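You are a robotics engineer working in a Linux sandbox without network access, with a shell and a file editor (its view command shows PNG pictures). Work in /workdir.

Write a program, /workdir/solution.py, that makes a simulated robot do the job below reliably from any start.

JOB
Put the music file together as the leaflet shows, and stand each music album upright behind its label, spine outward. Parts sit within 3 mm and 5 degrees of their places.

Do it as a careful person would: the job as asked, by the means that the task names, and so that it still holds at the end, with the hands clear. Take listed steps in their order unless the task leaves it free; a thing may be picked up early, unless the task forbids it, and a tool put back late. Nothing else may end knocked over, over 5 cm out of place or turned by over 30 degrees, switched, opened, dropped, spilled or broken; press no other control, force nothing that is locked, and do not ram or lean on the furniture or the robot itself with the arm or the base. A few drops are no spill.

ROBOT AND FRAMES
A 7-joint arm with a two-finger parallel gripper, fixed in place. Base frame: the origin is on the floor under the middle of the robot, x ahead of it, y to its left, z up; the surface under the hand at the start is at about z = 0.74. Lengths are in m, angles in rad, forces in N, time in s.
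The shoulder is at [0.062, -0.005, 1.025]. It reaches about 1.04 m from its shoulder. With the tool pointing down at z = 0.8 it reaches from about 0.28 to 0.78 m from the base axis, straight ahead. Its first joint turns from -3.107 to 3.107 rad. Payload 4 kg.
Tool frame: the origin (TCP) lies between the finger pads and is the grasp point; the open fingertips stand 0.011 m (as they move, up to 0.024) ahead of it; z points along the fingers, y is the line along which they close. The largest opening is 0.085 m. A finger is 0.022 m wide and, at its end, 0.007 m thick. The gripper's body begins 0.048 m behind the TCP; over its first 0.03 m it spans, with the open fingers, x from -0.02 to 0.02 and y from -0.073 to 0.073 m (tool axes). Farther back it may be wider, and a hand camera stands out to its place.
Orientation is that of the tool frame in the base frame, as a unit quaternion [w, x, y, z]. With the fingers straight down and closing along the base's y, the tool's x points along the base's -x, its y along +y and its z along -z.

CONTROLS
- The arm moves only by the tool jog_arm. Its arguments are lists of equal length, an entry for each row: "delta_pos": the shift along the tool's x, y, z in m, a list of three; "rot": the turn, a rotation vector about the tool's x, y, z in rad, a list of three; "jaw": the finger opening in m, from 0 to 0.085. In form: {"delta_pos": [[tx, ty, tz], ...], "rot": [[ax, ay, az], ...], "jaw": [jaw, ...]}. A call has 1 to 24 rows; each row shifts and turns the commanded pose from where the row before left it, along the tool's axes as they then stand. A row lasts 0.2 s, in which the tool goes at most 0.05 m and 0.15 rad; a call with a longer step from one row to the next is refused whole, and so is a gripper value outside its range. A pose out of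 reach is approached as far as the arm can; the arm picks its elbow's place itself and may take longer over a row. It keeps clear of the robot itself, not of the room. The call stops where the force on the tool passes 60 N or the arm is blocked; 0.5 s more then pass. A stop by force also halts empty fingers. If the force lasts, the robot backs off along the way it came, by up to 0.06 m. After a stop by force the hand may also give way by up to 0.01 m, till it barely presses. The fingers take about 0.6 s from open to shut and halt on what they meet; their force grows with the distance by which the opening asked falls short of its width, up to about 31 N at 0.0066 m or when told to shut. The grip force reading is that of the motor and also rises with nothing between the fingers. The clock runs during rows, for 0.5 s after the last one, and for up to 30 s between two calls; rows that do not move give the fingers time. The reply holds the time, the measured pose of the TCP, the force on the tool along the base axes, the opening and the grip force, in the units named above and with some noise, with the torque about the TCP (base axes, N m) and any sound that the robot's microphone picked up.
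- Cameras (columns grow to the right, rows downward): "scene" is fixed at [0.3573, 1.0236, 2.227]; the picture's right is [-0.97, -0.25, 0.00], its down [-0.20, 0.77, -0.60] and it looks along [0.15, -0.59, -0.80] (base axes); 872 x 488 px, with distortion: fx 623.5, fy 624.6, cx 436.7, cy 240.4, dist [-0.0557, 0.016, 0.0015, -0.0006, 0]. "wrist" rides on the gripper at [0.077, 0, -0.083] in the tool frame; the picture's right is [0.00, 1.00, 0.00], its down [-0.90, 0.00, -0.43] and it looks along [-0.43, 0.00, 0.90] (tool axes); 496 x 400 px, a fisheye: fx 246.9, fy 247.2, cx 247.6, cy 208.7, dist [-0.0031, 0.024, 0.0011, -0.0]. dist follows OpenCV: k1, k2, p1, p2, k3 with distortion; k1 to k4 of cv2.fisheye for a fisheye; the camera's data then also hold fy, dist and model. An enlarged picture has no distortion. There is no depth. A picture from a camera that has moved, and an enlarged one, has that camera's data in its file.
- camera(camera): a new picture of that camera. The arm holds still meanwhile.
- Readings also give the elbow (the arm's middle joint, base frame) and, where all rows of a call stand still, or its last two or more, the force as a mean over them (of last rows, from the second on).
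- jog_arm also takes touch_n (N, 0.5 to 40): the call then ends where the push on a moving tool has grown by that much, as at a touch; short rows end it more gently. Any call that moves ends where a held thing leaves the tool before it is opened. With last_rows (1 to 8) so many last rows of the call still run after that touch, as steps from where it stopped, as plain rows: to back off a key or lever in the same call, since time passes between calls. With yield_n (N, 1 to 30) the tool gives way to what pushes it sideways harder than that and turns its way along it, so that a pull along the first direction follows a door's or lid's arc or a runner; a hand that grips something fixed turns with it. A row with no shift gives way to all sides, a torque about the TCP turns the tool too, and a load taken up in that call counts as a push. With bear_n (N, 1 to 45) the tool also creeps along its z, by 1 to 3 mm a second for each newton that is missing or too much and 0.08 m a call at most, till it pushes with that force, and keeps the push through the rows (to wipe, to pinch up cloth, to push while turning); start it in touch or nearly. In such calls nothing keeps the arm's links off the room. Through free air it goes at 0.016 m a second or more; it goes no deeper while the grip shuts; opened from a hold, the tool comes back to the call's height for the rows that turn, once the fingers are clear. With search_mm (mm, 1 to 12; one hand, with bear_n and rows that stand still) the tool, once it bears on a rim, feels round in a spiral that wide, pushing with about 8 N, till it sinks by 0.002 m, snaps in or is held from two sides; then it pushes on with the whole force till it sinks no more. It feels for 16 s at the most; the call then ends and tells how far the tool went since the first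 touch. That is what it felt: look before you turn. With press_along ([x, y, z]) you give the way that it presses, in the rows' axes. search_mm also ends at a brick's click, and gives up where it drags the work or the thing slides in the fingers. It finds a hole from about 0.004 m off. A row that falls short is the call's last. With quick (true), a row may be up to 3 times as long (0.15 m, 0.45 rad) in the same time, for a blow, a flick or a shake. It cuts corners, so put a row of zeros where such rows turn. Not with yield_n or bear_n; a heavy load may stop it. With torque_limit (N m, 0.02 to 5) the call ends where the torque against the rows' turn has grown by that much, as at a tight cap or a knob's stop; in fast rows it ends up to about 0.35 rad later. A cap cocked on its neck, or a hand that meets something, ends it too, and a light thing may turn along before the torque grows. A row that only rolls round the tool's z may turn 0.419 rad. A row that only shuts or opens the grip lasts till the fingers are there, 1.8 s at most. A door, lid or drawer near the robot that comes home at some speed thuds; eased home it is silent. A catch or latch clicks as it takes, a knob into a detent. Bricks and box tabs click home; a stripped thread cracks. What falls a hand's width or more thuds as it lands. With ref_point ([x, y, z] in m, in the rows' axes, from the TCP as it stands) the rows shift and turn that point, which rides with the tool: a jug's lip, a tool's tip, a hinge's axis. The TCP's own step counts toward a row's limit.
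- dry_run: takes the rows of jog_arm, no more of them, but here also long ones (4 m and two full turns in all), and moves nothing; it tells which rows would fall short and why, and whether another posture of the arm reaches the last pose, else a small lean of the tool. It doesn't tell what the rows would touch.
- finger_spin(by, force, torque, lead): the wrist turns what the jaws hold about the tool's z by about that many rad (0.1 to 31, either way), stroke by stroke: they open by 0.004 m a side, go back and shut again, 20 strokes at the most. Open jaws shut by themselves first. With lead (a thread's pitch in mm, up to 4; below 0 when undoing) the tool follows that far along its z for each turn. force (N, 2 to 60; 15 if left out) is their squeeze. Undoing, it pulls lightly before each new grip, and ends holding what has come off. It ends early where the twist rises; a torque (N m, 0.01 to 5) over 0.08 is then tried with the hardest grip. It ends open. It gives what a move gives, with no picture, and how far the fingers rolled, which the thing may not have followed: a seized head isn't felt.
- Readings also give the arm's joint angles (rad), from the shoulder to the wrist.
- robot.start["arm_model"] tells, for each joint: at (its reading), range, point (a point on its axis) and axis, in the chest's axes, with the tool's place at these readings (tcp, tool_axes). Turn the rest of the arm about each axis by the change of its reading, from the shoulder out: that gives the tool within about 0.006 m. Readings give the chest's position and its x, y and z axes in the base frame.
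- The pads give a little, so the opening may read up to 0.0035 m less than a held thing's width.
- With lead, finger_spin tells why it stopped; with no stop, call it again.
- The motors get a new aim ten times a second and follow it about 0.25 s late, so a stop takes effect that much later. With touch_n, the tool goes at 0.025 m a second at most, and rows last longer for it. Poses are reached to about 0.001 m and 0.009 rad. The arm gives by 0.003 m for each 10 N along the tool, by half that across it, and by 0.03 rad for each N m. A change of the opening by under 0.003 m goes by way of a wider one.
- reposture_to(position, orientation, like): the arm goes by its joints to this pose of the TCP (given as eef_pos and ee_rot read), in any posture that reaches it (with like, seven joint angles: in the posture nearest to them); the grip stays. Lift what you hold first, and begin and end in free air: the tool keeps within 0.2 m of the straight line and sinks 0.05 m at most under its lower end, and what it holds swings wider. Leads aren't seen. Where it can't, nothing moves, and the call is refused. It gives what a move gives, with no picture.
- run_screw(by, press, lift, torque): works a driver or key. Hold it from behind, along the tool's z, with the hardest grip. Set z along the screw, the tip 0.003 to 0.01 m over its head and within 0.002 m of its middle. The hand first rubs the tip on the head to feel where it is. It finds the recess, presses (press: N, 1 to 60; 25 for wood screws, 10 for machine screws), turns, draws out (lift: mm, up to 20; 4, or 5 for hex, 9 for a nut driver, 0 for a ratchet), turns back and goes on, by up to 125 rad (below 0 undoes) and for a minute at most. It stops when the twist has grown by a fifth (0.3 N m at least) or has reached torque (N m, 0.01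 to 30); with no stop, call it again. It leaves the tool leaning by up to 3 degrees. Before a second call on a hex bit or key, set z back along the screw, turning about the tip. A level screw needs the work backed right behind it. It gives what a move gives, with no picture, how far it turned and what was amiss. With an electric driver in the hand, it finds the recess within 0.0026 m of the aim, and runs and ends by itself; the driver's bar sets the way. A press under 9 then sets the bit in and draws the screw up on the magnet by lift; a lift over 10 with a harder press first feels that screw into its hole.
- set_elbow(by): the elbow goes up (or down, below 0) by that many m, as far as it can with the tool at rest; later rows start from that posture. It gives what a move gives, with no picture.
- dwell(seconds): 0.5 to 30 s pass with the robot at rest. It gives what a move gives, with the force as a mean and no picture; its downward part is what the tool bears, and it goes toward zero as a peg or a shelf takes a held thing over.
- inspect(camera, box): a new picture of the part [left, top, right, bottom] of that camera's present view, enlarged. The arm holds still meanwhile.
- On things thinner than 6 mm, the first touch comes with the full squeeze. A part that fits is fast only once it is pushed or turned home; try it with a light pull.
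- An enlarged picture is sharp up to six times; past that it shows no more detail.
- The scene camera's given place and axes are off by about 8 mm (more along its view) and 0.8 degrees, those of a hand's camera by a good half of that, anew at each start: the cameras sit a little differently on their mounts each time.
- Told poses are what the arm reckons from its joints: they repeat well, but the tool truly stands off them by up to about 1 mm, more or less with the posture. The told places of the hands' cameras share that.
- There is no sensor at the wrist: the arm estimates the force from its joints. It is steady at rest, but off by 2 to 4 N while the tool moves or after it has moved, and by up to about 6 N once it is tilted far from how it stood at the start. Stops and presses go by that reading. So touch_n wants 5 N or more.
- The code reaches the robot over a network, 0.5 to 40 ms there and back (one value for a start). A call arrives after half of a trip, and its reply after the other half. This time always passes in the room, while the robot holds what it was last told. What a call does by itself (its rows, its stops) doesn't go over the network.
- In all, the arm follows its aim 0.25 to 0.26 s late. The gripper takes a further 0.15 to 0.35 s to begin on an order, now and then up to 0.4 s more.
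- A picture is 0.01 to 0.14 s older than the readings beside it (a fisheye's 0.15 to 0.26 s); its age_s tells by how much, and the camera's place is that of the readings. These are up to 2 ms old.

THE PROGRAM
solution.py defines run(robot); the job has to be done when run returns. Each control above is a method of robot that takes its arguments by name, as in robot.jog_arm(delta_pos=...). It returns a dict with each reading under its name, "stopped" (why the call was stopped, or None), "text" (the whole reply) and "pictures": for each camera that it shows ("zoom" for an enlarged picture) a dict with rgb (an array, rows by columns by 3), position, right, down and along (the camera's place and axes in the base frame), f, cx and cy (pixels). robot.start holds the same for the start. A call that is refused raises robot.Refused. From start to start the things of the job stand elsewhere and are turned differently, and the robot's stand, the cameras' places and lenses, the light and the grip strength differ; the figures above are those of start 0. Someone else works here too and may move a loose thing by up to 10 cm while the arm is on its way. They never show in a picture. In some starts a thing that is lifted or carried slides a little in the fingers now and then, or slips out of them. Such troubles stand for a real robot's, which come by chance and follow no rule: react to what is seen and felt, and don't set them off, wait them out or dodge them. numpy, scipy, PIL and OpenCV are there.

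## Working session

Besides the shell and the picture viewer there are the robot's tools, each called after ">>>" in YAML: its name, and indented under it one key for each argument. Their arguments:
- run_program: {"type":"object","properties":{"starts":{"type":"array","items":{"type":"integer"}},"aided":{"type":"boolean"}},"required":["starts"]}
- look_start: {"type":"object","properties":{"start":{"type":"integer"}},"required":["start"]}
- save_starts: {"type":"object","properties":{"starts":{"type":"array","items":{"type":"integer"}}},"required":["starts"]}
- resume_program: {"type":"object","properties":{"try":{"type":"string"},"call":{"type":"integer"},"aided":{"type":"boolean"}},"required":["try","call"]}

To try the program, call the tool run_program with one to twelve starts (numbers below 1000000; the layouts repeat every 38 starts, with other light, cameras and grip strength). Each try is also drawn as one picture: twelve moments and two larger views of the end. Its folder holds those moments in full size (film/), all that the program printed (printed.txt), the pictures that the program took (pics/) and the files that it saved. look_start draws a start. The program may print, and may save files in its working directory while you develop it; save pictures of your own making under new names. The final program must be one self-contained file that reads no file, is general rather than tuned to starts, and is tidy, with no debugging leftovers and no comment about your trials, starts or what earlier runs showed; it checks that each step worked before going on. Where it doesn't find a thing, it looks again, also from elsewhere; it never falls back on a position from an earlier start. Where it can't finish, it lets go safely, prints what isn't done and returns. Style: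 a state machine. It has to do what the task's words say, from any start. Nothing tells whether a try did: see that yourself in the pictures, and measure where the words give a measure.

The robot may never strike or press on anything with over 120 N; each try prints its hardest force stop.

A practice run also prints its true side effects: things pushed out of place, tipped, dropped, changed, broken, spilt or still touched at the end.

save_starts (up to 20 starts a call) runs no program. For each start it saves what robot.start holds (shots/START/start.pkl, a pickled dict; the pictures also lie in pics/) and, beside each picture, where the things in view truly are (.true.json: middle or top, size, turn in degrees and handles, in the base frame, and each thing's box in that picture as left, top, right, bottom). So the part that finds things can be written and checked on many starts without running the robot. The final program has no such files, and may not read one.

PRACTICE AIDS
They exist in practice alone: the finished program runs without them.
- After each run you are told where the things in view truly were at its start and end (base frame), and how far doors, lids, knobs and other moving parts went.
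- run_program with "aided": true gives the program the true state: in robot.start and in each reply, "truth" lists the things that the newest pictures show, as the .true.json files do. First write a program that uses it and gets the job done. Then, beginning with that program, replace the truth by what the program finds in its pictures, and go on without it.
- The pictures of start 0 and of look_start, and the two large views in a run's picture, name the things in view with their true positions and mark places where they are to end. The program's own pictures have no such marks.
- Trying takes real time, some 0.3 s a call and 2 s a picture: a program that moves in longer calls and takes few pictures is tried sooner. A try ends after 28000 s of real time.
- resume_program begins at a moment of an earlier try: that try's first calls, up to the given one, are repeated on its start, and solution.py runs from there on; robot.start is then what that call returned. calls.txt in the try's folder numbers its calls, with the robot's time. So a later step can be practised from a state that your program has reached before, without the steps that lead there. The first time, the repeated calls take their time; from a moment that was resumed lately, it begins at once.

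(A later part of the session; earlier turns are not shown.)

View /workdir/runs/047_start154/film.png

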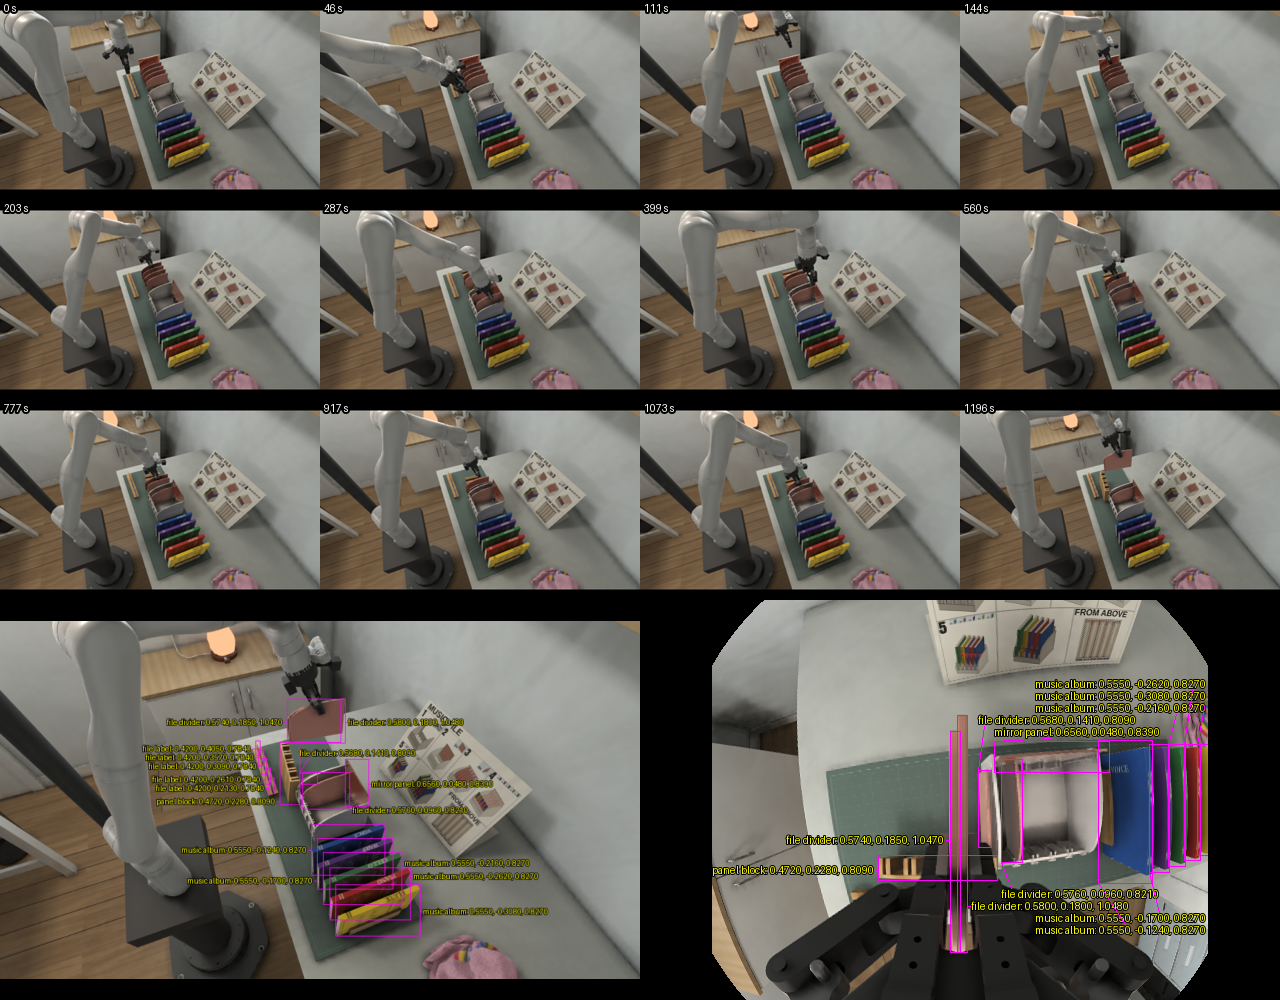

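View /workdir/runs/047_start149/film.png

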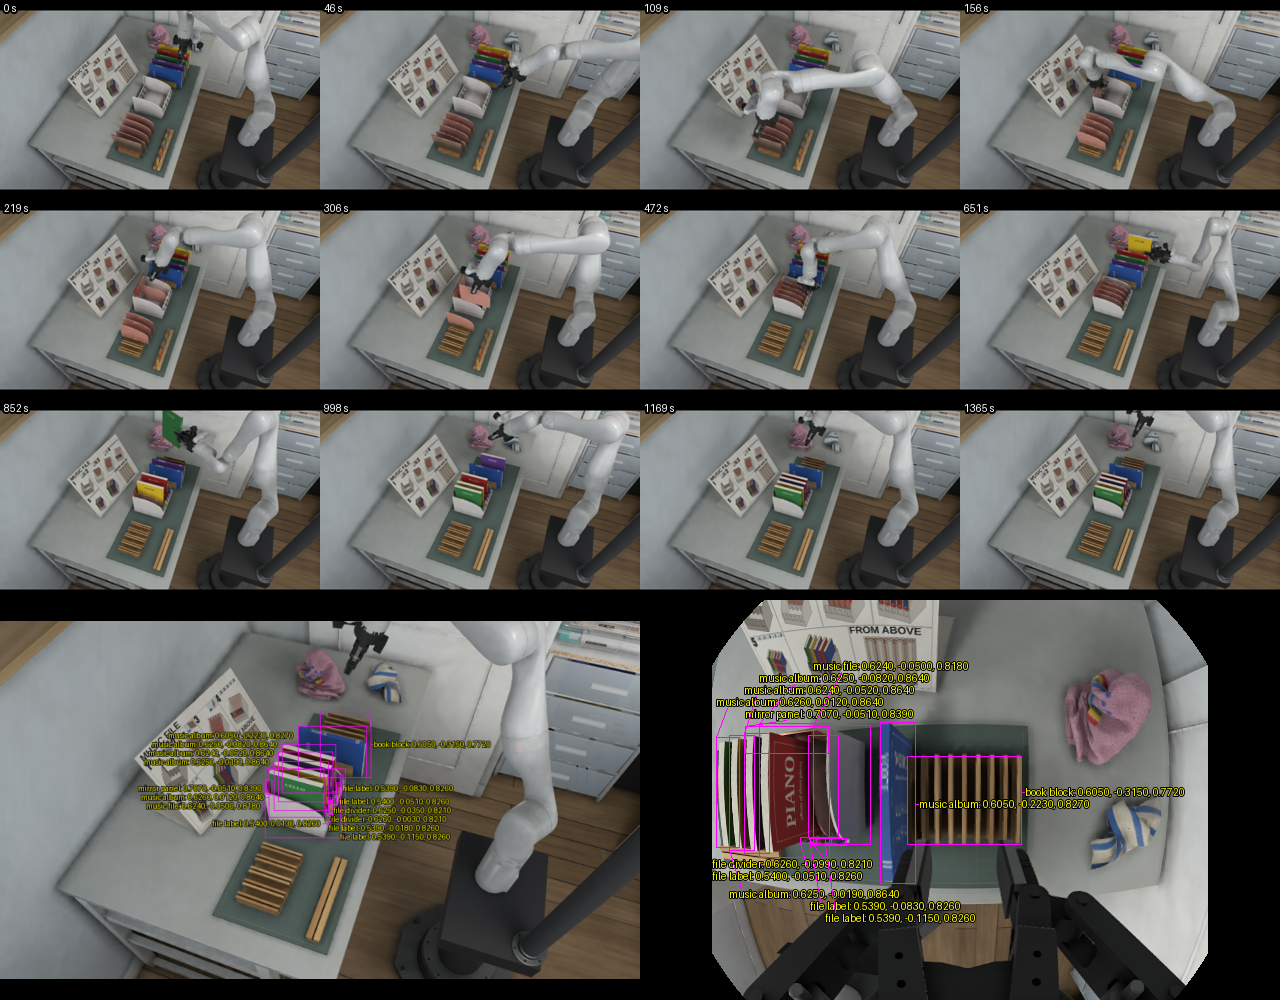

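```bash
cd /workdir; cat dev/s/e_job.py
```

```text
# ---------------------------------------------------------------- the job

@dataclass(frozen=True, eq=False)
class Kind:
    """How one kind of part is handled."""
    name: str
    shape: Shape
    grip_at: tuple      # x and z of the grasp on the part
    lean: float         # of the fingers at the grasp
    gap: float          # opening that goes round the part
    release: float      # opening that lets go of it in the file
    sunk: float         # how deep it stands in its holder
    most_sag: float     # how far it may slide in the fingers before it is gripped anew
    carried: float      # height of its foot over the mat on the way
    cue: object         # what tells how it hangs in the fingers


MIRROR = Kind("mirror panel", PANEL, (0, 128), 15, 24, 20, 27, 17, 182, plate_cue)
WALL = Kind("divider", DIVIDER, (5, 112), 20, 20, 14, 27, 16, 182, plate_cue)
TAG = Kind("label", LABEL, (0, 58), 0, 20, 11, 15, 12, 100, label_cue)
LYING = Kind("album", ALBUM_LYING, (0, 134), 0, 28, 28, 46, 5, 190, album_cue)
STANDING = Kind("album", ALBUM_STANDING, (0, 201), 20, 36, 19, 46, 13, 250, album_cue)

HOLDER_FLOOR = 6.0      # over the mat
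FILE_FLOOR = 12.0
TRAVEL_HEIGHT = 290.0
UPEND = shift(z=74) @ pitch(90) @ shift(z=-105)     # the standing album within the lying one


@dataclass(eq=False)
class Part:
    kind: Kind
    colour: str
    goal: np.ndarray                # in the file's frame
    pose: np.ndarray = None         # where it was last seen at rest
    home: np.ndarray = None         # where it last stood in its holder
    done: bool = False
    first: np.ndarray = None        # where it was first seen
    handled: bool = False
    dropped: bool = False
    troubles: int = 0

    def name(self):
        return f"{self.colour} {self.kind.name}"

    def stands_at(self, pose):
        """Note its pose in the holder. Once it has been handled, its top may lean off its slot."""
        lean = (inv(pose) @ self.home)[1, 3] if self.handled else 0
        self.pose, self.home = pose, pose @ shift(y=lean if abs(lean) < 12 else 0)

    def paint(self):
        """The colour of its upper edge; the pages at an album's head have none."""
        return None if self.kind is STANDING else self.colour


class State(enum.Enum):
    FIND_FILE = enum.auto()
    CALIBRATE = enum.auto()
    READ_LEAFLET = enum.auto()
    CHOOSE = enum.auto()
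    SURVEY = enum.auto()
    DRAW_FILE = enum.auto()
    LOCATE = enum.auto()
    GAUGE_PANEL = enum.auto()
    GRASP = enum.auto()
    STAND_UP = enum.auto()
    CARRY = enum.auto()
    INSERT = enum.auto()
    CHECK = enum.auto()
    PUT_BACK = enum.auto()
    SEARCH_LABEL = enum.auto()
    RAKE_LABEL = enum.auto()
    PICK_UP_LABEL = enum.auto()
    LAY_LABEL = enum.auto()
    SEARCH_BOARD = enum.auto()
    PICK_UP_BOARD = enum.auto()
    STAND_FALLEN = enum.auto()
    WITHDRAW = enum.auto()
    REVIEW = enum.auto()
    FINISH = enum.auto()
    DONE = enum.auto()


class Job:
    """The state machine. Each state is the method of its name, and gives the next state."""

    MOST_TROUBLES = 14

    def __init__(self, robot):
        self.arm = Arm(robot)
        self.eye = Eye(robot, self.arm)
        self.file = shift(600, 0, 742)      # until it is found: the middle of the reach
        self.parts, self.part = [], None
        self.held = np.eye(4)               # the held part in the tool's frame
        self.album_slots = []
        self.drawn = False                  # whether the file has been pulled nearer
        self.rack = self.relief = None      # the emptied rack, and all that stands on the mat
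        self.fallen = None                  # the pose of a fallen part, until it stands again
        self.failed_grips = []              # the tool's poses in vain tries to pick it up
        self.surveys = self.troubles = self.reviews = 0

    def run(self):
        state = State.FIND_FILE
        while state is not State.DONE:
            try:
                state = getattr(self, state.name.lower())()
            except (Trouble, self.arm.robot.Refused, ValueError) as trouble:
                state = self.react(state, trouble)

    def react(self, state, trouble):
        """The state that deals with a step gone wrong."""
        part = self.part
        print(f"{state.name.lower()}{f' ({part.name()})' if part else ''}: {trouble}")
        if state is State.FINISH:
            return State.DONE
        if part is None:
            self.troubles += 1
            if self.troubles > self.MOST_TROUBLES:
                return State.FINISH
            return State.CHOOSE if self.parts else State.FIND_FILE
        part.troubles += 1
        spent = part.troubles > self.MOST_TROUBLES
        if self.arm.holding:
            return self.react_holding(state, trouble, spent)
        if spent:
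            return State.FINISH
        if state is State.CHECK and not isinstance(trouble, (Stuck, Unseen)):
            return State.CHECK
        if isinstance(trouble, Unseen):
            return self.look_again(state)
        if state is State.INSERT:
            part.pose = self.file @ part.goal
        part.dropped |= isinstance(trouble, Dropped)
        if part.kind is TAG:
            lost = state is State.GRASP and isinstance(trouble, Blocked)
        else:
            lost = isinstance(trouble, Dropped) or state is State.GRASP and part.troubles % 2 == 0
        if lost:
            part.pose = None
        return State.WITHDRAW

    def react_holding(self, state, trouble, spent):
        """Try again with the part in the hand, or put it down to grip it afresh."""
        if spent and state in (State.PUT_BACK, State.LAY_LABEL, State.STAND_FALLEN):
            return State.FINISH
        if self.fallen is not None:
            lay = self.part.kind is TAG and state is not State.LAY_LABEL
            return State.LAY_LABEL if lay else State.STAND_FALLEN
        askew = isinstance(trouble, (Slid, Stuck)) or state is State.INSERT and isinstance(trouble, Blocked)
        again = state in (State.CARRY, State.INSERT) and self.part.troubles % 3
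        return State.CARRY if again and not askew else State.PUT_BACK

    def look_again(self, state):
        """The next way to look for the part: in the holders, in the file, or all over the mat."""
        part = self.part
        part.pose = None
        if part.home is None or state in (State.SEARCH_LABEL, State.SEARCH_BOARD):
            return State.SURVEY
        if state is State.CHOOSE:
            in_file = part.kind is TAG or part.kind is not LYING and self.surveys % 2 == 0
            return State.CHECK if in_file else State.SEARCH_BOARD
        if part.kind is TAG:
            return State.SEARCH_LABEL
        return State.SEARCH_BOARD if part.dropped else State.SURVEY

    # ---- helpers

    def travel(self, goal, jaw=None):
        """Take the hand, and what it holds, over everything to a pose."""
        arm, height = self.arm, self.file[2, 3] + TRAVEL_HEIGHT
        if arm.holding:
            height += self.part.kind.carried - 60
        elif max(leaning(arm.aim), leaning(goal)) > 50:
            height += 70
        arm.rise(height, rest=0)
        arm.swing(arm.reachable(shift(z=max(0, height - goal[2, 3])) @ goal))
        arm.jaw = jaw or arm.jaw
        arm.move(arm.reachable(goal))

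    def solids(self, but=None):
        """The parts that may hide something from the camera."""
        known = [part for part in self.parts if part.pose is not None and part is not but]
        solids = [(part.kind.shape, self.file @ part.goal if part.done else part.pose)
                  for part in known if not (part is self.part and self.arm.holding)]
        if self.arm.holding:
            solids.append((self.part.kind.shape, self.arm.aim @ self.held))
        return solids

    def in_file(self, pose):
        return (abs((inv(self.file) @ pose)[:2, 3]) < 100).all()

    def look_at_file(self, *more):
        return self.eye.close(apply(self.file, [*FILE.corners(), *more]))

    def track_file(self, views):
        """Bring the file's pose up to date; it is loose and may have been moved."""
        def unmoved(pose):
            return distance(pose, self.file) < 2

        solids, fits = self.solids(), []
        for span, turn, step, enough in ((0, 0, 0, 0.68), (14, 4, 1.0, 0.41), (130, 30, 2.0, 0.5)):
            guess = self.file
            if span > 100:
                views = views + [self.eye.wide()]
                solids = solids[-1:] if self.arm.holding else []
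            if span:
                turns = np.arange(-turn, turn + step, step)
                guess, _ = Scan(FILE, guess, views, (span, span), turns, step, solids=solids).best()
            fits.append(fit(FILE, guess, views, (2, 2, 0.3, 0, 0, 1), solids=solids))
            pose, support = max(fits, key=lambda found: found[1] + 0.1 * unmoved(found[0]))
            if support > (0.3 if span > 100 and unmoved(pose) else enough):
                moved = distance(pose, self.file)
                self.file = pose
                return moved
        raise Trouble("the file does not show")

    def measure(self, part, span, least=0.22):
        """Look at a part from where the hand is, within a span of where it is thought to be."""
        shape = part.kind.shape
        top = shape.corners()[1::2]
        view = self.eye.close(apply(part.pose, np.r_[top + (*span, 0), top - (*span, 0)]))
        paint = None if part.kind is MIRROR else part.paint()       # from above, a mirror's edge glares
        scan = Scan(shape, part.pose, [view], span, np.arange(-6, 6.1, 0.75), 0.5, paint)
        pose, score = scan.best(() if self.in_file(part.pose) else self.solids(but=part))
        pose, support = fit(shape, pose, [view], (1, 1, 0, 0, 0, 2), radii=(0.8, 0.6))
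        if support < 0.4 or score < (least if paint else 0.43):
            raise Unseen("it is not where it was")
        part.pose = pose

    def sag(self):
        """How far the held part is known to have slid down since it was gripped."""
        return inv(self.held)[2, 3] - self.part.kind.grip_at[1]

    def look_in_hand(self):
        ends = apply(self.arm.aim @ self.held, self.part.kind.shape.ends)
        return self.eye.close([*ends, *(ends - (0, 0, 35)), self.arm.aim[:3, 3]])

    def rate_drops(self, drops):
        """A view of the held part, and for each drop below its pose how well that fits the view."""
        kind, view = self.part.kind, self.look_in_hand()
        return view, kind.cue(kind.shape, view.tool @ self.held, view, drops, self.part.colour)

    def find_far_corner(self):
        """While a gripped plate still stands, its far corner tells where it is along its length."""
        drops = np.arange(-14, 14, 0.2)
        view, score = self.rate_drops(drops)
        if score.max() > 0.15:
            camera = apply(inv(view.tool @ self.held), view.camera()[:3, 3])
            x, _, z = camera - self.part.kind.shape.ends[0]
            drop = drops[score.argmax()]
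            self.held = self.held @ shift(x=x * drop / (z + drop))

    def check_hold(self):
        """See how the part hangs. Gives how far it has slid since the last look, None if unclear."""
        if self.arm.level() or self.fallen is not None:
            return None
        least = -max(0, self.sag())
        drops = np.arange(least - 7, 45, 0.2)
        view, score = self.rate_drops(drops)
        score *= np.interp(drops, (least - 4, least - 2.5), (0.5, 1))
        score *= np.interp(abs(drops), (1.5, 2.5, 45), (1, 0.9, 0.7))
        if score.max() < 0.08:
            return None
        sag = drops[score.argmax()]
        pose, _ = fit(self.part.kind.shape, shift(z=-sag) @ view.tool @ self.held, [view],
                      (0, 0.3, 0, 0, 0, 0.1), radii=(1.0, 0.7))
        self.held = inv(view.tool) @ pose
        return sag

    def require_hold(self):
        if self.check_hold() is None:
            raise Slid("it does not show in the fingers as it should")
        if self.sag() > self.part.kind.most_sag:
            raise Slid("it has slid too far in the fingers")

    def gap(self, part):
        """The opening that goes round a part where it stands."""
        return part.kind.release + 5 if self.in_file(part.pose) else part.kind.gap

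    def grasp_pose(self, part):
        """The tool's pose at the grasp, leaning as far as the reach calls for."""
        (x, z), lean = part.kind.grip_at, part.kind.lean
        if part.kind is TAG and self.in_file(part.pose):
            z = max(z, self.file[2, 3] + 113 - part.pose[2, 3])
        while part.kind is LYING and lean < 40 and self.arm.stretch(
                part.pose @ shift(x, 0, z + 55) @ pointing(lean)) > Arm.FARTHEST:
            lean += 1
        return part.pose @ shift(x, 0, z) @ pointing(lean)

    def bring(self, *poses, **options):
        """Move so that the held part goes through these poses."""
        self.arm.move(*(pose @ inv(self.held) for pose in poses), **options)

    def lift(self):
        """Raise the held part to the height at which it is carried."""
        way = self.file[2, 3] + self.part.kind.carried - (self.arm.aim @ self.held)[2, 3]
        self.arm.rise(self.arm.aim[2, 3] + way, step=15, rest=0)

    def feel_down(self, path, start, end, limit, step=2.0):
        """Lower the part along path(height) in steps, and yield each height at which it bears."""
        self.bring(path(start + 3), path(start), step=20, rest=3)
        free, height = self.arm.force[2], start
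        while height > end:
            height = max(end, height - step)
            self.bring(path(height))
            while self.arm.force[2] - free > limit:
                yield height

    def enter(self, path, start, end, across, onward=0, limit=3.0, step=2.0):
        """Lower the part into a slot; where it bears on the rim, slide it to and fro across it."""
        sweeps = [1.5, 2.5, 3.5, 2.0, 3.0]
        for height in self.feel_down(path, start, end, limit, step):
            if not sweeps:
                raise Stuck("it does not go into its slot")
            width = sweeps.pop(0)
            if (self.check_hold() or 0) > 2:
                self.bring(path(height + 3), path(height))
                continue
            ends = [shift(*across * width * side + onward * width) @ path(height) for side in (1, 1, -1, -1)]
            self.bring(*ends, path(height), step=1.3)

    def lower(self, path, floor):
        """Lower the part within its slot until it bears. Gives how far over the floor it is then."""
        try:
            self.bring(path(floor + 10), touch=12)
            self.bring(path(floor - 8), step=1.5, touch=7)
        except Blocked:
            pass
        return (self.arm.pose @ self.held - path(floor))[2, 3]

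    def seat(self, path, floor, slack=3):
        over = self.lower(path, floor)
        if over > slack and over - (self.check_hold() or 0) > slack + 1:
            raise Stuck("it does not go all the way down")

    def let_go(self):
        self.arm.grip(max(self.part.kind.gap, self.arm.opening + 10))
< truncated lines 338-809 >
...unk + 55) @ place @ inv(self.held))
        return place

    def stand_fallen(self):
        """Stand the part in its holder, from where it is gripped in the usual way."""
        part = self.part
        place = self.fly_to(self.slots())
        if part.kind is TAG:
            self.set_down(place)
            part.pose, part.home, part.dropped = self.upright(part.pose), self.upright(place), False
        else:
            self.ease_down(place)
            if part.pose is not None and part.pose[0, 0] < 0:
                part.pose, part.home = part.pose @ yaw(180), part.home @ yaw(180)
        return State.WITHDRAW

    # ---- a fallen panel, divider or album

    def stain(self, tool, middle, size):
        """What shows of the part's colour in a cube round a point, seen with the tool at a pose."""
        self.travel(tool, jaw=85)
        view = self.eye.close(middle + np.array(list(itertools.product((-size, size), repeat=3))))
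        solids = self.surroundings()
        confusing = {MIRROR: (DIVIDER, RACK, BOOK_BLOCK, STRIP, OFF_MAT), WALL: (PANEL, DIVIDER, OFF_MAT),
                     STANDING: (PANEL,)}[self.part.kind]
        alike = [solid for solid in solids + [(OFF_MAT, self.file)] if solid[0] in confusing]
        return Stain(view, self.part.colour, solids, alike)

    def search_board(self):
        """Look for the part from all round, and measure how it lies."""
        part, aside = self.part, (0, 30, -30)[self.part.troubles % 3]
        part.pose = None
        if part.kind is LYING:
            part.kind, part.home = STANDING, part.home @ shift(x=-30)
            self.album_slots.append(part.home)
        side = np.sign((inv(self.file) @ part.home)[1, 3])
        stains = [self.stain(self.file @ shift(aside - 70, side * y, 340) @ pointing(5),
                             apply(self.file, (-40, side * y, 60)), 180) for y in (360, 220, 80, -60)]
        pose, support = None, 0
        if part.kind is MIRROR:     # among the dividers it takes on their colour
            pose, support = fit_on_edge(PANEL, [stain.view for stain in stains[:3]], part.colour,
                                        self.file @ shift(-30, side * 230), self.surroundings())
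        self.fallen = pose if support > 0.78 else self.trace_colour(stains, aside)
        offset = untwist(inv(part.home) @ self.fallen)
        if abs(offset[1:]).max() < 5:
            part.pose = part.home @ shift(x=offset[0])
            return State.LOCATE
        return State.PICK_UP_BOARD

    def trace_colour(self, stains, aside):
        """The pose in which the part covers its colour, in these views and in some closer ones."""
        part, floor = self.part, self.file[2, 3] - 6
        shape = part.kind.shape
        grid = apply(self.file, np.mgrid[-240:200:9, -540:540:9, 0:210:12].reshape(3, -1).T)
        places = grid[np.argsort(-sum(stain.at(grid) for stain in stains))[:1000:5]]
        turns = scatter(self.file, (0, 0, 0, 60, 25, 60 if part.kind is MIRROR else 25), len(places))
        starts = [frame(turn[:3, :3], place) for turn, place in zip(turns, places)]
        middle, cover = evolve(shape, stains, starts, floor, 250, 60)
        if cover < 0.01 or (inv(self.file) @ middle)[0, 3] < -240:
            raise Unseen("it does not show on the mat")
        spot = shift(middle[0, 3], middle[1, 3], self.file[2, 3] + 330)
        for x, y, turn in ((-10, 130, 0), (-10, -130, 0), (aside - 130, -90, 180), (aside - 130, 90, 180)):
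            stains.append(self.stain(spot @ shift(x, y) @ pointing(8) @ yaw(turn), middle[:3, 3], 110))
        middle, _ = evolve(shape, stains, scatter(middle, [20] * 6, 60) + starts[::2], floor, 250, 60)
        middle, cover = fit_stains(shape, stains, middle, floor, self.file)
        if cover < 0.03:
            raise Unseen("what shows on the mat is not it")
        if part.kind is STANDING and abs(middle[2, 1]) > 0.9:
            middle = head_first(middle, stains)
        pose, support = fit_frame(shape, [stain.view for stain in stains], middle, self.surroundings())
        return pose if support > 0.64 else middle @ shift(z=-shape.size[2] / 2)

    def plan_board_grip(self):
        """A grip that has room where the part lies and where it is to stand, and has not just failed."""
        self.relief = Relief(self.file, self.surroundings())
        grips, slots = board_grips(self.part.kind.shape), self.slots()
        hands = {opening: hand_points(opening, gap=True) for opening in {grip[2] for grip in grips}}
        for margin, (grip, straight, opening) in itertools.product((4, 0), grips):
            way = [self.fallen @ grip @ shift(z=-back) for back in (0, 20, 45, 70)]
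            if (all(self.room(tool, hands[opening]) > margin for tool in way)
                    and all(unlike(way[0], failed) for failed in self.failed_grips)
                    and self.first_place(slots, inv(straight), hands[opening]) is not None
                    and self.arm.attains(way[0]) and self.arm.attains(way[-1])):
                return way[0], inv(straight), opening
        self.failed_grips.clear()
        raise Trouble("the fingers have no room round it")

    def pick_up_board(self):
        """Pinch the fallen part at its rim and lift it free."""
        arm, thickness = self.arm, self.part.kind.shape.size[1]
        grip, self.held, opening = self.plan_board_grip()
        self.failed_grips.append(grip)
        self.travel(grip @ shift(z=-70), jaw=opening)
        arm.move(grip @ shift(z=-36), grip, step=20, touch=12)
        arm.grip(0)
        if not max(1.2, thickness - 3) < arm.opening < opening - 3:
            arm.grip(opening)
            raise Blocked("the fingers have not closed on it")
        arm.holding, height = True, arm.aim[2, 3]
        arm.rise(height + 35, step=6)
        if arm.opening > thickness + 2.5:
            with contextlib.suppress(Blocked):
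                arm.move(grip, touch=14)
            arm.grip(opening)
            raise Blocked("the fingers have closed on more than the part")
        self.failed_grips.clear()
        arm.rise(height + 70, step=6)
        return State.STAND_FALLEN

    # ---- a fallen label

    def find_rack(self):
        """Measure the emptied rack, where the panel and the dividers stood. Gives the view of it."""
        guess = self.rack_pose()
        self.travel(guess @ shift(-70, 0, 200) @ pointing(20), jaw=85)
        view = self.eye.close(apply(guess, RACK.corners()))
        pose, _ = Scan(RACK, guess, [view], (15, 15), np.arange(-4, 4.1, 1), 0.75).best()
        pose, support = fit(RACK, pose, [view], (2, 2, 0, 0, 0, 1))
        self.rack = pose if support > 0.4 else guess
        return view

    def find_in_gaps(self, view):
        """The pose of the label's middle if the view of the rack shows it in a gap, else None."""
        xs = np.arange(-80, 81, 2)
        places = np.array([[[(x, gap + y, 15) for y in range(-9, 10, 2)] for x in xs] for gap in RACK_GAPS])
        shown = likeness(view.sample(view.project(apply(self.rack, places))), self.part.colour).mean(2)
        gap = shown.sum(1).argmax()
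        if shown[gap].sum() < 1.5:
            return None
        return self.rack @ shift(np.average(xs, weights=shown[gap]), RACK_GAPS[gap], 15)

    def upright(self, pose):
        """A standing label's pose, facing the way that it will in the file; both faces are alike."""
        return shift(*pose[:3, 3]) @ yaw(heading(self.file) + heading(inv(self.file) @ pose) % 180)

    def search_label(self):
        """Look for the label's colour all over the mat, and measure how it lies."""
        part, aside = self.part, (0, 30, -30)[self.part.troubles // 3 % 3]
        in_gap = self.find_in_gaps(self.find_rack())
        looking_ahead = pointing(8) @ yaw(180)
        views = []
        for y in (330, 170, 10):
            self.travel(self.file @ shift(aside - 170, y, TRAVEL_HEIGHT) @ looking_ahead, jaw=85)
            views.append(self.eye.wide())
        grid = np.stack(np.mgrid[-240:100:4, -140:440:4, 2:70:10], -1)
        outside = (abs(grid[..., :2]) > FILE.size[:2] / 2).any(-1)
        places, alike = apply(self.file, grid), self.solids()
        spot, score = find_colour(views, part.colour, places, outside, alike)
        sunk = (abs(apply(inv(self.rack), spot)) < (80, 80, 27)).all()
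        if in_gap is not None and (score < 0.1 or sunk):
            self.fallen = in_gap
            return State.RAKE_LABEL
        if score < 0.1:     # on its edge, it may show in one view only
            spot, score = max((find_colour([view], part.colour, places[:, :, :2], outside[:, :, :2], alike)
                               for view in views), key=lambda found: found[1])
        if score < 0.05:
            raise Unseen("it does not show on the mat")
        views = []
        for x, y in ((-45, 90), (-10, aside), (-45, -90)):
            self.travel(shift(spot[0] + x, spot[1] + y, self.file[2, 3] + 200) @ looking_ahead)
            views.append(self.eye.close(spot + np.array(list(itertools.product((-40, 40), repeat=3)))))
        middle, miss = fit_outline(LABEL, views, part.colour, spot)
        if miss > 1:
            raise Unseen("what shows on the mat is not the label")
        self.fallen = right_way_up(middle, views[1])
        if self.fallen[2, 2] > 0.98 and abs(self.fallen[2, 3] - self.file[2, 3] - HOLDER_FLOOR) < 3:
            part.pose, part.dropped = self.upright(self.fallen), False
            return State.LOCATE
        return State.PICK_UP_LABEL

    def rake_label(self):
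        """Push the label along its gap and out of the rack, the fingers astride the bars beside it."""
        def tips(x, z):
            return arm.reachable(self.rack @ shift(x, bars, z) @ pointing(20) @ shift(z=-fingertip(opening)))

        arm, opening = self.arm, 23
        middle, gap, _ = apply(inv(self.rack), self.fallen[:3, 3])
        behind, bars = middle + 52, gap + (20, -20)[self.part.troubles % 2]
        self.travel(tips(behind, 85), jaw=opening)
        arm.move(tips(behind, 45))
        with contextlib.suppress(Blocked):
            arm.move(tips(behind, 11), touch=7)
        height = apply(inv(self.rack) @ arm.aim, (0, 0, fingertip(opening)))[2] + 2
        arm.move(tips(behind, height))
        arm.move(tips(-62, height), touch=14)
        arm.move(tips(-55, height), tips(-55, 70), step=15)
        self.part.troubles += 1
        return State.WITHDRAW

    def beds(self):
        """Places on the rack for a label: flat along the bars, or tipped so that it falls across them."""
        along = [shift(x, y, 34) @ yaw(turn) @ roll(-90)
                 for turn in (90, -90) for x in (-22, 22) for y in (0, 40, -40)]
        across = [shift(0, y, 42.5) @ yaw(turn) @ pitch(side) @ yaw(tip)
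                  for y in (-20, 20) for turn in (90, -90) for side in (90, -90) for tip in (25, -25)]
        return [self.rack @ bed @ shift(z=-31) for bed in along + across]

    def plan_label_grip(self):
        """A grip from which the label can be stood up, or else one to lay it better with."""
        self.relief = Relief(self.file, self.surroundings())
        middle = self.fallen @ shift(z=31)
        gap = self.relief.clearance(middle, [(0, 0, z) for z in (-15, 0, 15)]) - 1.5
        if abs(middle[2, 1]) > 0.99 and abs(gap) < 3:
            turn = np.degrees(np.arctan2(-middle[0, 2], middle[1, 2]))
            self.fallen = shift(*middle[:3, 3] - (0, 0, gap)) @ yaw(turn) @ roll(-90) @ shift(z=-31)
        hands = {width: hand_points(width + 10) for width in LABEL.size}
        slots, beds, plans = self.slots(), self.beds(), []
        for grip, width in label_grips(self.fallen):
            held, hand = inv(grip) @ self.fallen, hands[width]
            if self.room(grip, hand) > 0:
                if self.first_place(slots, held, hand) is not None:
                    return grip, width, State.STAND_FALLEN
                if self.first_place(beds, held, hand) is not None:
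                    plans.append((grip, width, State.LAY_LABEL))
        if not plans:
            raise Trouble("the fingers have no room round it")
        return min(plans, key=lambda plan: (plan[1], abs((inv(self.fallen) @ plan[0])[2, 3] - 31) > 12))

    def pick_up_label(self):
        """Grip the fallen label by two of its edges or, if it lies on one, by its faces."""
        arm = self.arm
        grip, width, state = self.plan_label_grip()
        self.travel(shift(z=50) @ grip, jaw=width + 10)
        arm.move(shift(z=8) @ grip, touch=12)
        advance = fingertip(width) - fingertip(width + 10)
        try:
            arm.move(shift(z=advance - 2.5) @ grip, step=1.5, touch=7)
        except Blocked:
            arm.move(shift(z=advance + 0.4) @ arm.aim)
        arm.grip(0)
        if not max(1.2, width - 4) < arm.opening < width + 2:
            self.let_go()
            raise Blocked("the fingers have not closed on it")
        arm.holding, self.held = True, inv(arm.pose) @ self.fallen
        face = -self.fallen[:3, 1]
        arm.move(shift(*(0, 0, 3) + 12 * face if face[2] > 0.4 else (0, 0, 15)) @ arm.aim, step=4)
        return state

    def lay_label(self):
        bed = self.fly_to(self.beds())
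        self.lower(lambda height: shift(z=height) @ bed, 0)
        self.let_go()
        self.part.troubles += 1
        return State.WITHDRAW

    # ---- taking the hand away

    def withdraw(self):
        """Open the fingers and take the hand up and clear."""
        arm, part, height = self.arm, self.part, self.file[2, 3] + TRAVEL_HEIGHT
        arm.grip(max(arm.opening, part.kind.release))
        if (arm.level() or self.fallen is not None) and arm.aim[2, 3] < height:
            with contextlib.suppress(Short):
                arm.move(arm.aim @ shift(z=-45), step=15, rest=0)
        if arm.level() and self.fallen is None:
            self.tip_hand(arm.aim, (90, 45, 20))
        arm.rise(min(arm.aim[2, 3] + 60, height), step=15)
        if part.troubles > self.MOST_TROUBLES:
            return State.FINISH
        return State.LOCATE if part.pose is not None else self.look_again(State.WITHDRAW)

    def finish(self):
        """Tell what is not done, set down what is still held and take the hand clear."""
        arm, left = self.arm, [part.name() for part in self.parts if not part.done]
        if not self.parts:
            print("Not done: the file or its leaflet was not found, so nothing was put together.")
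        else:
            print("Not done: " + ", ".join(left) if left else "The music file is complete.")
        if arm.holding:
            lowest = apply(arm.aim @ self.held, self.part.kind.shape.corners())[:, 2].min()
            with contextlib.suppress(Trouble):
                arm.move(shift(z=self.file[2, 3] - lowest) @ arm.aim, step=10, touch=8)
            self.let_go()
        arm.rise(self.file[2, 3] + TRAVEL_HEIGHT + 60, step=25)
        return State.DONE


def run(robot):
    Job(robot).run()
```

```bash
cd /workdir; sed -n 336,600p dev/s/e_job.py
```

```text
    def let_go(self):
        self.arm.grip(max(self.part.kind.gap, self.arm.opening + 10))

    def set_down(self, pose):
        """Stand the held part in a slot of a holder, from above, and let go."""
        sunk, droop = self.part.kind.sunk, 12 if self.arm.level() else 0

        def path(height):
            return shift(z=height) @ pose @ shift(y=aside)

        for aside in (0, 2.5, -2.5, 4.5, -4.5):
            with contextlib.suppress(Stuck):
                self.enter(path, sunk + 12 + droop, max(6, sunk - 12), pose[:3, 1], limit=4, step=3)
                self.seat(path, 0, 3 + droop)
                self.let_go()
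                self.part.pose = path(0)
                return
        raise Stuck("it does not go into its holder")

    def ease_down(self, pose):
        """The same for a board that may hang askew; it swivels level in the fingers as it bears."""
        def bear():
            with contextlib.suppress(Blocked):
                self.bring(shift(z=-4) @ place, touch=10)
            return (self.arm.pose @ self.held - place)[2, 3]

        part, sunk = self.part, self.part.kind.sunk
        rack_gap = np.copysign(20, (inv(pose) @ self.rack_pose())[1, 3])
        for aside in (0, 4, -4, 0 if part.kind is STANDING else rack_gap):
            place = pose @ shift(y=aside)
            self.bring(shift(z=sunk + 40) @ place, step=20)
            over = bear()
            if over > sunk - 8:
                self.bring(*(place @ shift(0, y, over - 1.5) for y in (2.5, 2.5, -2.5, -2.5, 0)), step=1.3)
                over = bear()
            if over <= sunk - 8:
                self.let_go()
                part.pose, part.home = place, pose
                if aside == rack_gap:
                    part.pose, part.dropped = None, True
                return
            self.arm.rise(self.arm.aim[2, 3] + 20, rest=0)
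        raise Stuck("it does not go into its holder")

    # ---- getting ready

    def find_file(self):
        views = []
        height = 1130 + 30 * (self.troubles % 3)
        for y in (0, 200, -200):
            self.travel(shift(480 + 40 * (self.troubles % 2), y, height) @ pointing(20))
            views.append(self.eye.wide())
        middle = shift(600, 0, self.file[2, 3])
        self.file, score = Scan(FILE, middle, views, (250, 400), np.arange(-45, 46, 3), 2.5).best()
        if score < 0.22:
            raise Unseen("the file does not show")
        return State.CALIBRATE

    def calibrate(self):
        """Measure how the camera truly sits on the hand, from views of the file all round."""
        views, poses = [], []
        for x, y, z, turn, lean in ((-60, -110, 280, 0, 20), (-40, 0, 250, -70, 15),
                                    (0, 0, 250, 0, 0), (-150, 0, 270, 0, 40),
                                    (-40, 0, 250, 70, 15), (-60, 110, 280, 0, 20)):
            self.travel(self.file @ yaw(turn) @ shift(x, y, z) @ pointing(lean))
            view = self.look_at_file()
            scans = [Scan(FILE, self.file @ shift(z=dz), [view], (15, 15), np.arange(-3, 4, 1.5), 1.25)
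                     for dz in range(-20, 21, 5)]
            guess, _ = max((scan.best() for scan in scans), key=lambda found: found[1])
            pose, support = fit(FILE, guess, [view], (5, 5, 5, 1, 1, 2), radii=(2, 1.5, 1, 1))
            if support > 0.5:
                views.append(view)
                poses.append(pose)
        if len(views) < 5:
            raise Unseen("the file does not show from all sides")
        self.file, support = calibrate(views, poses, self.eye.lens)
        if support < 0.5:
            self.eye.lens[:] = 0
            raise Unseen("the views of the file do not agree")
        white = np.median([view.sample(view.project(apply(self.file, (x, y, FILE_FLOOR))[None]))[0]
                           for view in views for x in (-20, 20) for y in (-25, 25)], 0)
        self.eye.balance = self.eye.balance * white.mean() / white
        return State.READ_LEAFLET

    def read_leaflet(self):
        """Read the order of the labels; two views have to agree on it."""
        orders = []
        for x, y, turn in ((-40, 0, 0), (-20, 70, 0), (-20, -70, 0), (-60, 0, 30), (-60, 0, -30)):
            stand = self.file @ shift(x, y) @ yaw(turn)
            self.travel(stand @ shift(z=330) @ pointing(45))
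            view = self.eye.close(apply(stand, [(220, -160, 0), (220, 160, 0), (400, 0, 250)]))
            order = read_order(view, self.file @ shift(100, 0, 160))
            if order and order in orders:
                break
            orders.append(order)
        else:
            raise Unseen("the leaflet cannot be read")
        side = 90 if self.file[1, 3] > -1 else -90
        places = list(zip(order, COMPARTMENTS))
        self.parts = (
            [Part(MIRROR, "copper", shift(82.8, 0, FILE_FLOOR) @ yaw(side))]
            + [Part(WALL, "pink", shift(1.5, y, FILE_FLOOR)) for y in DIVIDER_SLOTS]
            + [Part(TAG, colour, shift(-84.9, y, 48) @ yaw(90)) for colour, y in places]
            + [Part(LYING, colour, shift(1.4, y, FILE_FLOOR)) for colour, y in places])
        return State.SURVEY

    # ---- finding the parts

    def survey(self):
        """Look over the table on both sides of the file for the parts whose places are unknown."""
        x, aside, z = ((-50, 0, 320), (-90, 50, 370), (-10, -50, 350))[self.surveys % 3]
        self.surveys += 1
        views, front = [], []
        for y in (320, 200, -200, -320) if self.surveys == 1 else (340, 200, 0, -200, -340):
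            self.travel(self.file @ shift(x, y + aside, z) @ pointing(5), jaw=85)
            views.append(self.eye.close(apply(self.file, [(-190, y - 200, 40), (110, y + 200, 130)])))
            front.append(self.eye.close(apply(self.file, [(-200, y - 130, 50), (-110, y + 130, 50)])))
        missing = [part for part in self.parts if part.pose is None]
        scans = {}
        for part in sorted(missing, key=lambda part: -part.kind.shape.size.prod()):
            kind = part.kind
            if (kind, part.colour) not in scans:
                if kind is TAG:
                    grid = shift(-170, 0, HOLDER_FLOOR) @ yaw(90), front, (480, 110), np.arange(-30, 31, 6), 1
                else:
                    grid = shift(-20, 0, HOLDER_FLOOR), views, (220, 540), np.arange(-20, 21, 1.5), 1.5
                scans[kind, part.colour] = Scan(kind.shape, self.file @ grid[0], *grid[1:], part.paint())
            margin, least = (45, 0.11) if kind is TAG else (12, 0.27)
            pose, score = scans[kind, part.colour].best(self.solids() + [(FILE, self.file)], margin)
            if score > least:
                part.stands_at(pose)
                part.first = pose if part.first is None else part.first
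        return State.CHOOSE

    def choose(self):
        """The next part: the leaflet's order of kinds, and among albums the outermost first."""
        left = [part for part in self.parts if not part.done]
        if not left:
            self.part = None
            return State.REVIEW
        peers = [part for part in left if part.kind.name == left[0].kind.name]
        seen = [part for part in peers if part.pose is not None]
        if not seen:
            self.part = peers[0]
            raise Unseen("it is nowhere to be seen")
        self.part = max(seen, key=lambda part: (part.kind is STANDING, distance(part.pose, self.file)))
        if self.part.kind is MIRROR and not self.drawn and self.overreach() > 0:
            return State.DRAW_FILE
        return State.LOCATE

    def overreach(self):
        """By how much the arm is too short to hold the panel upright over its rails."""
        grip = shift(z=125 + MIRROR.grip_at[1]) @ pointing(MIRROR.lean)
        return self.arm.stretch(self.file @ self.part.goal @ grip) - Arm.FARTHEST

    def draw_file(self):
        """Pull the empty file a little nearer, with the fingers behind its front wall."""
        arm, hook = self.arm, shift(-55, 0, 82) @ pointing()
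        self.travel(self.file @ shift(z=150) @ hook, jaw=56)
        self.track_file([self.look_at_file()])
        way = min(38, self.overreach() + 10)
        arm.move(self.file @ shift(z=45) @ hook, rest=0)
        arm.move(self.file @ hook, touch=12)
        self.drawn = True
        arm.move(self.file @ shift(x=-12 - way) @ hook, step=4, touch=25)
        self.file = self.file @ shift(x=-way)
        arm.move(self.file @ hook, self.file @ shift(z=150) @ hook, step=25)
        self.track_file([self.look_at_file()])
        return State.CHOOSE

    def locate(self):
        """Measure the part from above, and once more just before the fingers go round it."""
        part = self.part
        self.fallen = None
        over = part.kind.shape.size[2] - part.kind.grip_at[1]
        back = -70 if part.kind is TAG else 0
        self.travel(shift(z=over + 105) @ self.grasp_pose(part) @ shift(x=back), jaw=self.gap(part))
        doubtful = part.kind is TAG and part.dropped and not self.in_file(part.pose)
        self.measure(part, (22, 14), 0.56 if doubtful else 0.22)
        self.arm.move(self.arm.reachable(shift(z=over + 36) @ self.grasp_pose(part)))
        self.measure(part, (3, 3))
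        if not self.in_file(part.pose):
            part.stands_at(part.pose)
        elif part.kind is STANDING and self.seated(part):
            part.done = True
            return State.CHOOSE
        if part.kind is LYING:
            self.album_slots.append(part.pose @ shift(x=-30))
        doubtful = part.kind is MIRROR and part.handled and not self.in_file(part.pose)
        return State.GAUGE_PANEL if doubtful else State.GRASP

    def gauge_panel(self):
        """The panel is nearly square. Its height, seen from both sides, tells if it is on its side."""
        def merit(shape):
            pose, score = Scan(shape, stand, views, (5, 5), np.arange(-1.5, 1.6, 0.5), 0.5).best()
            return score + fit(shape, pose, views, (1, 1, 0, 0, 0, 1), radii=(0.8, 0.6))[1] / 2

        stand, views = self.part.pose, []
        for side in (-55, 55):
            self.arm.move(self.arm.reachable(stand @ shift(-44, side, 255) @ pointing(20)))
            views.append(self.eye.close(apply(stand, [(-95, 0, 160), (95, 0, 160)])))
        if merit(PANEL) > merit(PANEL_ON_SIDE):
            return State.GRASP
        self.part.pose, self.fallen = None, stand @ shift(z=77.5) @ pitch(90) @ shift(z=-80)
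        return State.PICK_UP_BOARD

    # ---- handling a part

    def grasp(self):
        arm, part = self.arm, self.part
        goal = self.grasp_pose(part)
        over = part.kind.shape.size[2] - part.kind.grip_at[1]
        arm.move(arm.reachable(shift(z=over + 28) @ goal), goal, step=20, touch=14)
        arm.grip(0)
        if not -3 < arm.opening - part.kind.shape.size[1] < 2 or arm.opening < 1.2:
            raise Blocked("the fingers have not closed on it")
        arm.holding, part.handled, part.dropped = True, True, False
        error = untwist(inv(part.pose) @ goal @ inv(arm.pose) @ part.pose) * (1, 0, 1, 0, 1, 0)
        self.held = inv(goal) @ part.pose @ twist(error)
        if part.kind.cue is plate_cue:
            self.find_far_corner()
        arm.rise(goal[2, 3] + part.kind.sunk + 8, step=8)
        try:
            self.require_hold()
        except Slid:
            self.lower(lambda height: shift(z=height) @ part.pose, 0)
            arm.grip(self.gap(part))
            raise
        if part.kind.cue is plate_cue and not self.in_file(part.pose):
            self.step_aside()
        return State.STAND_UP if part.kind is LYING else State.CARRY

    def step_aside(self):
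        """Bring a plate over a gap in the rack, where it would stay on edge if it fell."""
        outward = np.sign((inv(self.file) @ self.part.pose)[1, 3])
        way = self.file[:3, :3] @ (-40, outward * (-20 if self.part.kind is MIRROR else 20), 4)
        self.arm.move(self.arm.reachable(shift(*way) @ self.arm.aim), step=20, rest=0)

    def tip_hand(self, place, leans):
        """Lean the hand through these angles within the arm's own plane, above a place."""
        arm = self.arm
        x, y, _ = place[:3, 3] - arm.shoulder
        spot = (shift(*arm.shoulder[:2], self.file[2, 3] + 360)
                @ yaw(np.degrees(np.arctan2(y, x))) @ shift(x=585))
        arm.rise(spot[2, 3], step=20, rest=0)
        arm.move(arm.reachable(spot @ pointing(leans[0])), rest=0)
        for lean in leans:
            arm.swing(arm.reachable(spot @ pointing(lean)))

    def stand_up(self):
        """Turn a lying album upright and stand it in the book block, to be gripped at its head."""
        arm, part = self.arm, self.part
        lean = leaning(arm.aim)
        upright = self.held @ UPEND
        roomy = [slot for slot in self.album_slots
                 if arm.stretch(slot @ shift(z=110) @ inv(upright)) > 300]
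        slot = roomy[-1] if roomy else self.album_slots[0]
        self.tip_hand(slot, (lean, lean + 45, lean + 90))
        part.kind, part.home, self.held = STANDING, slot, upright
        self.bring(shift(z=235) @ slot, shift(z=100) @ slot)
        self.set_down(slot)
        arm.move(arm.aim @ shift(z=-35), step=15, rest=0)
        self.tip_hand(slot, (lean + 90, lean + 45, 20))
        return State.LOCATE
```

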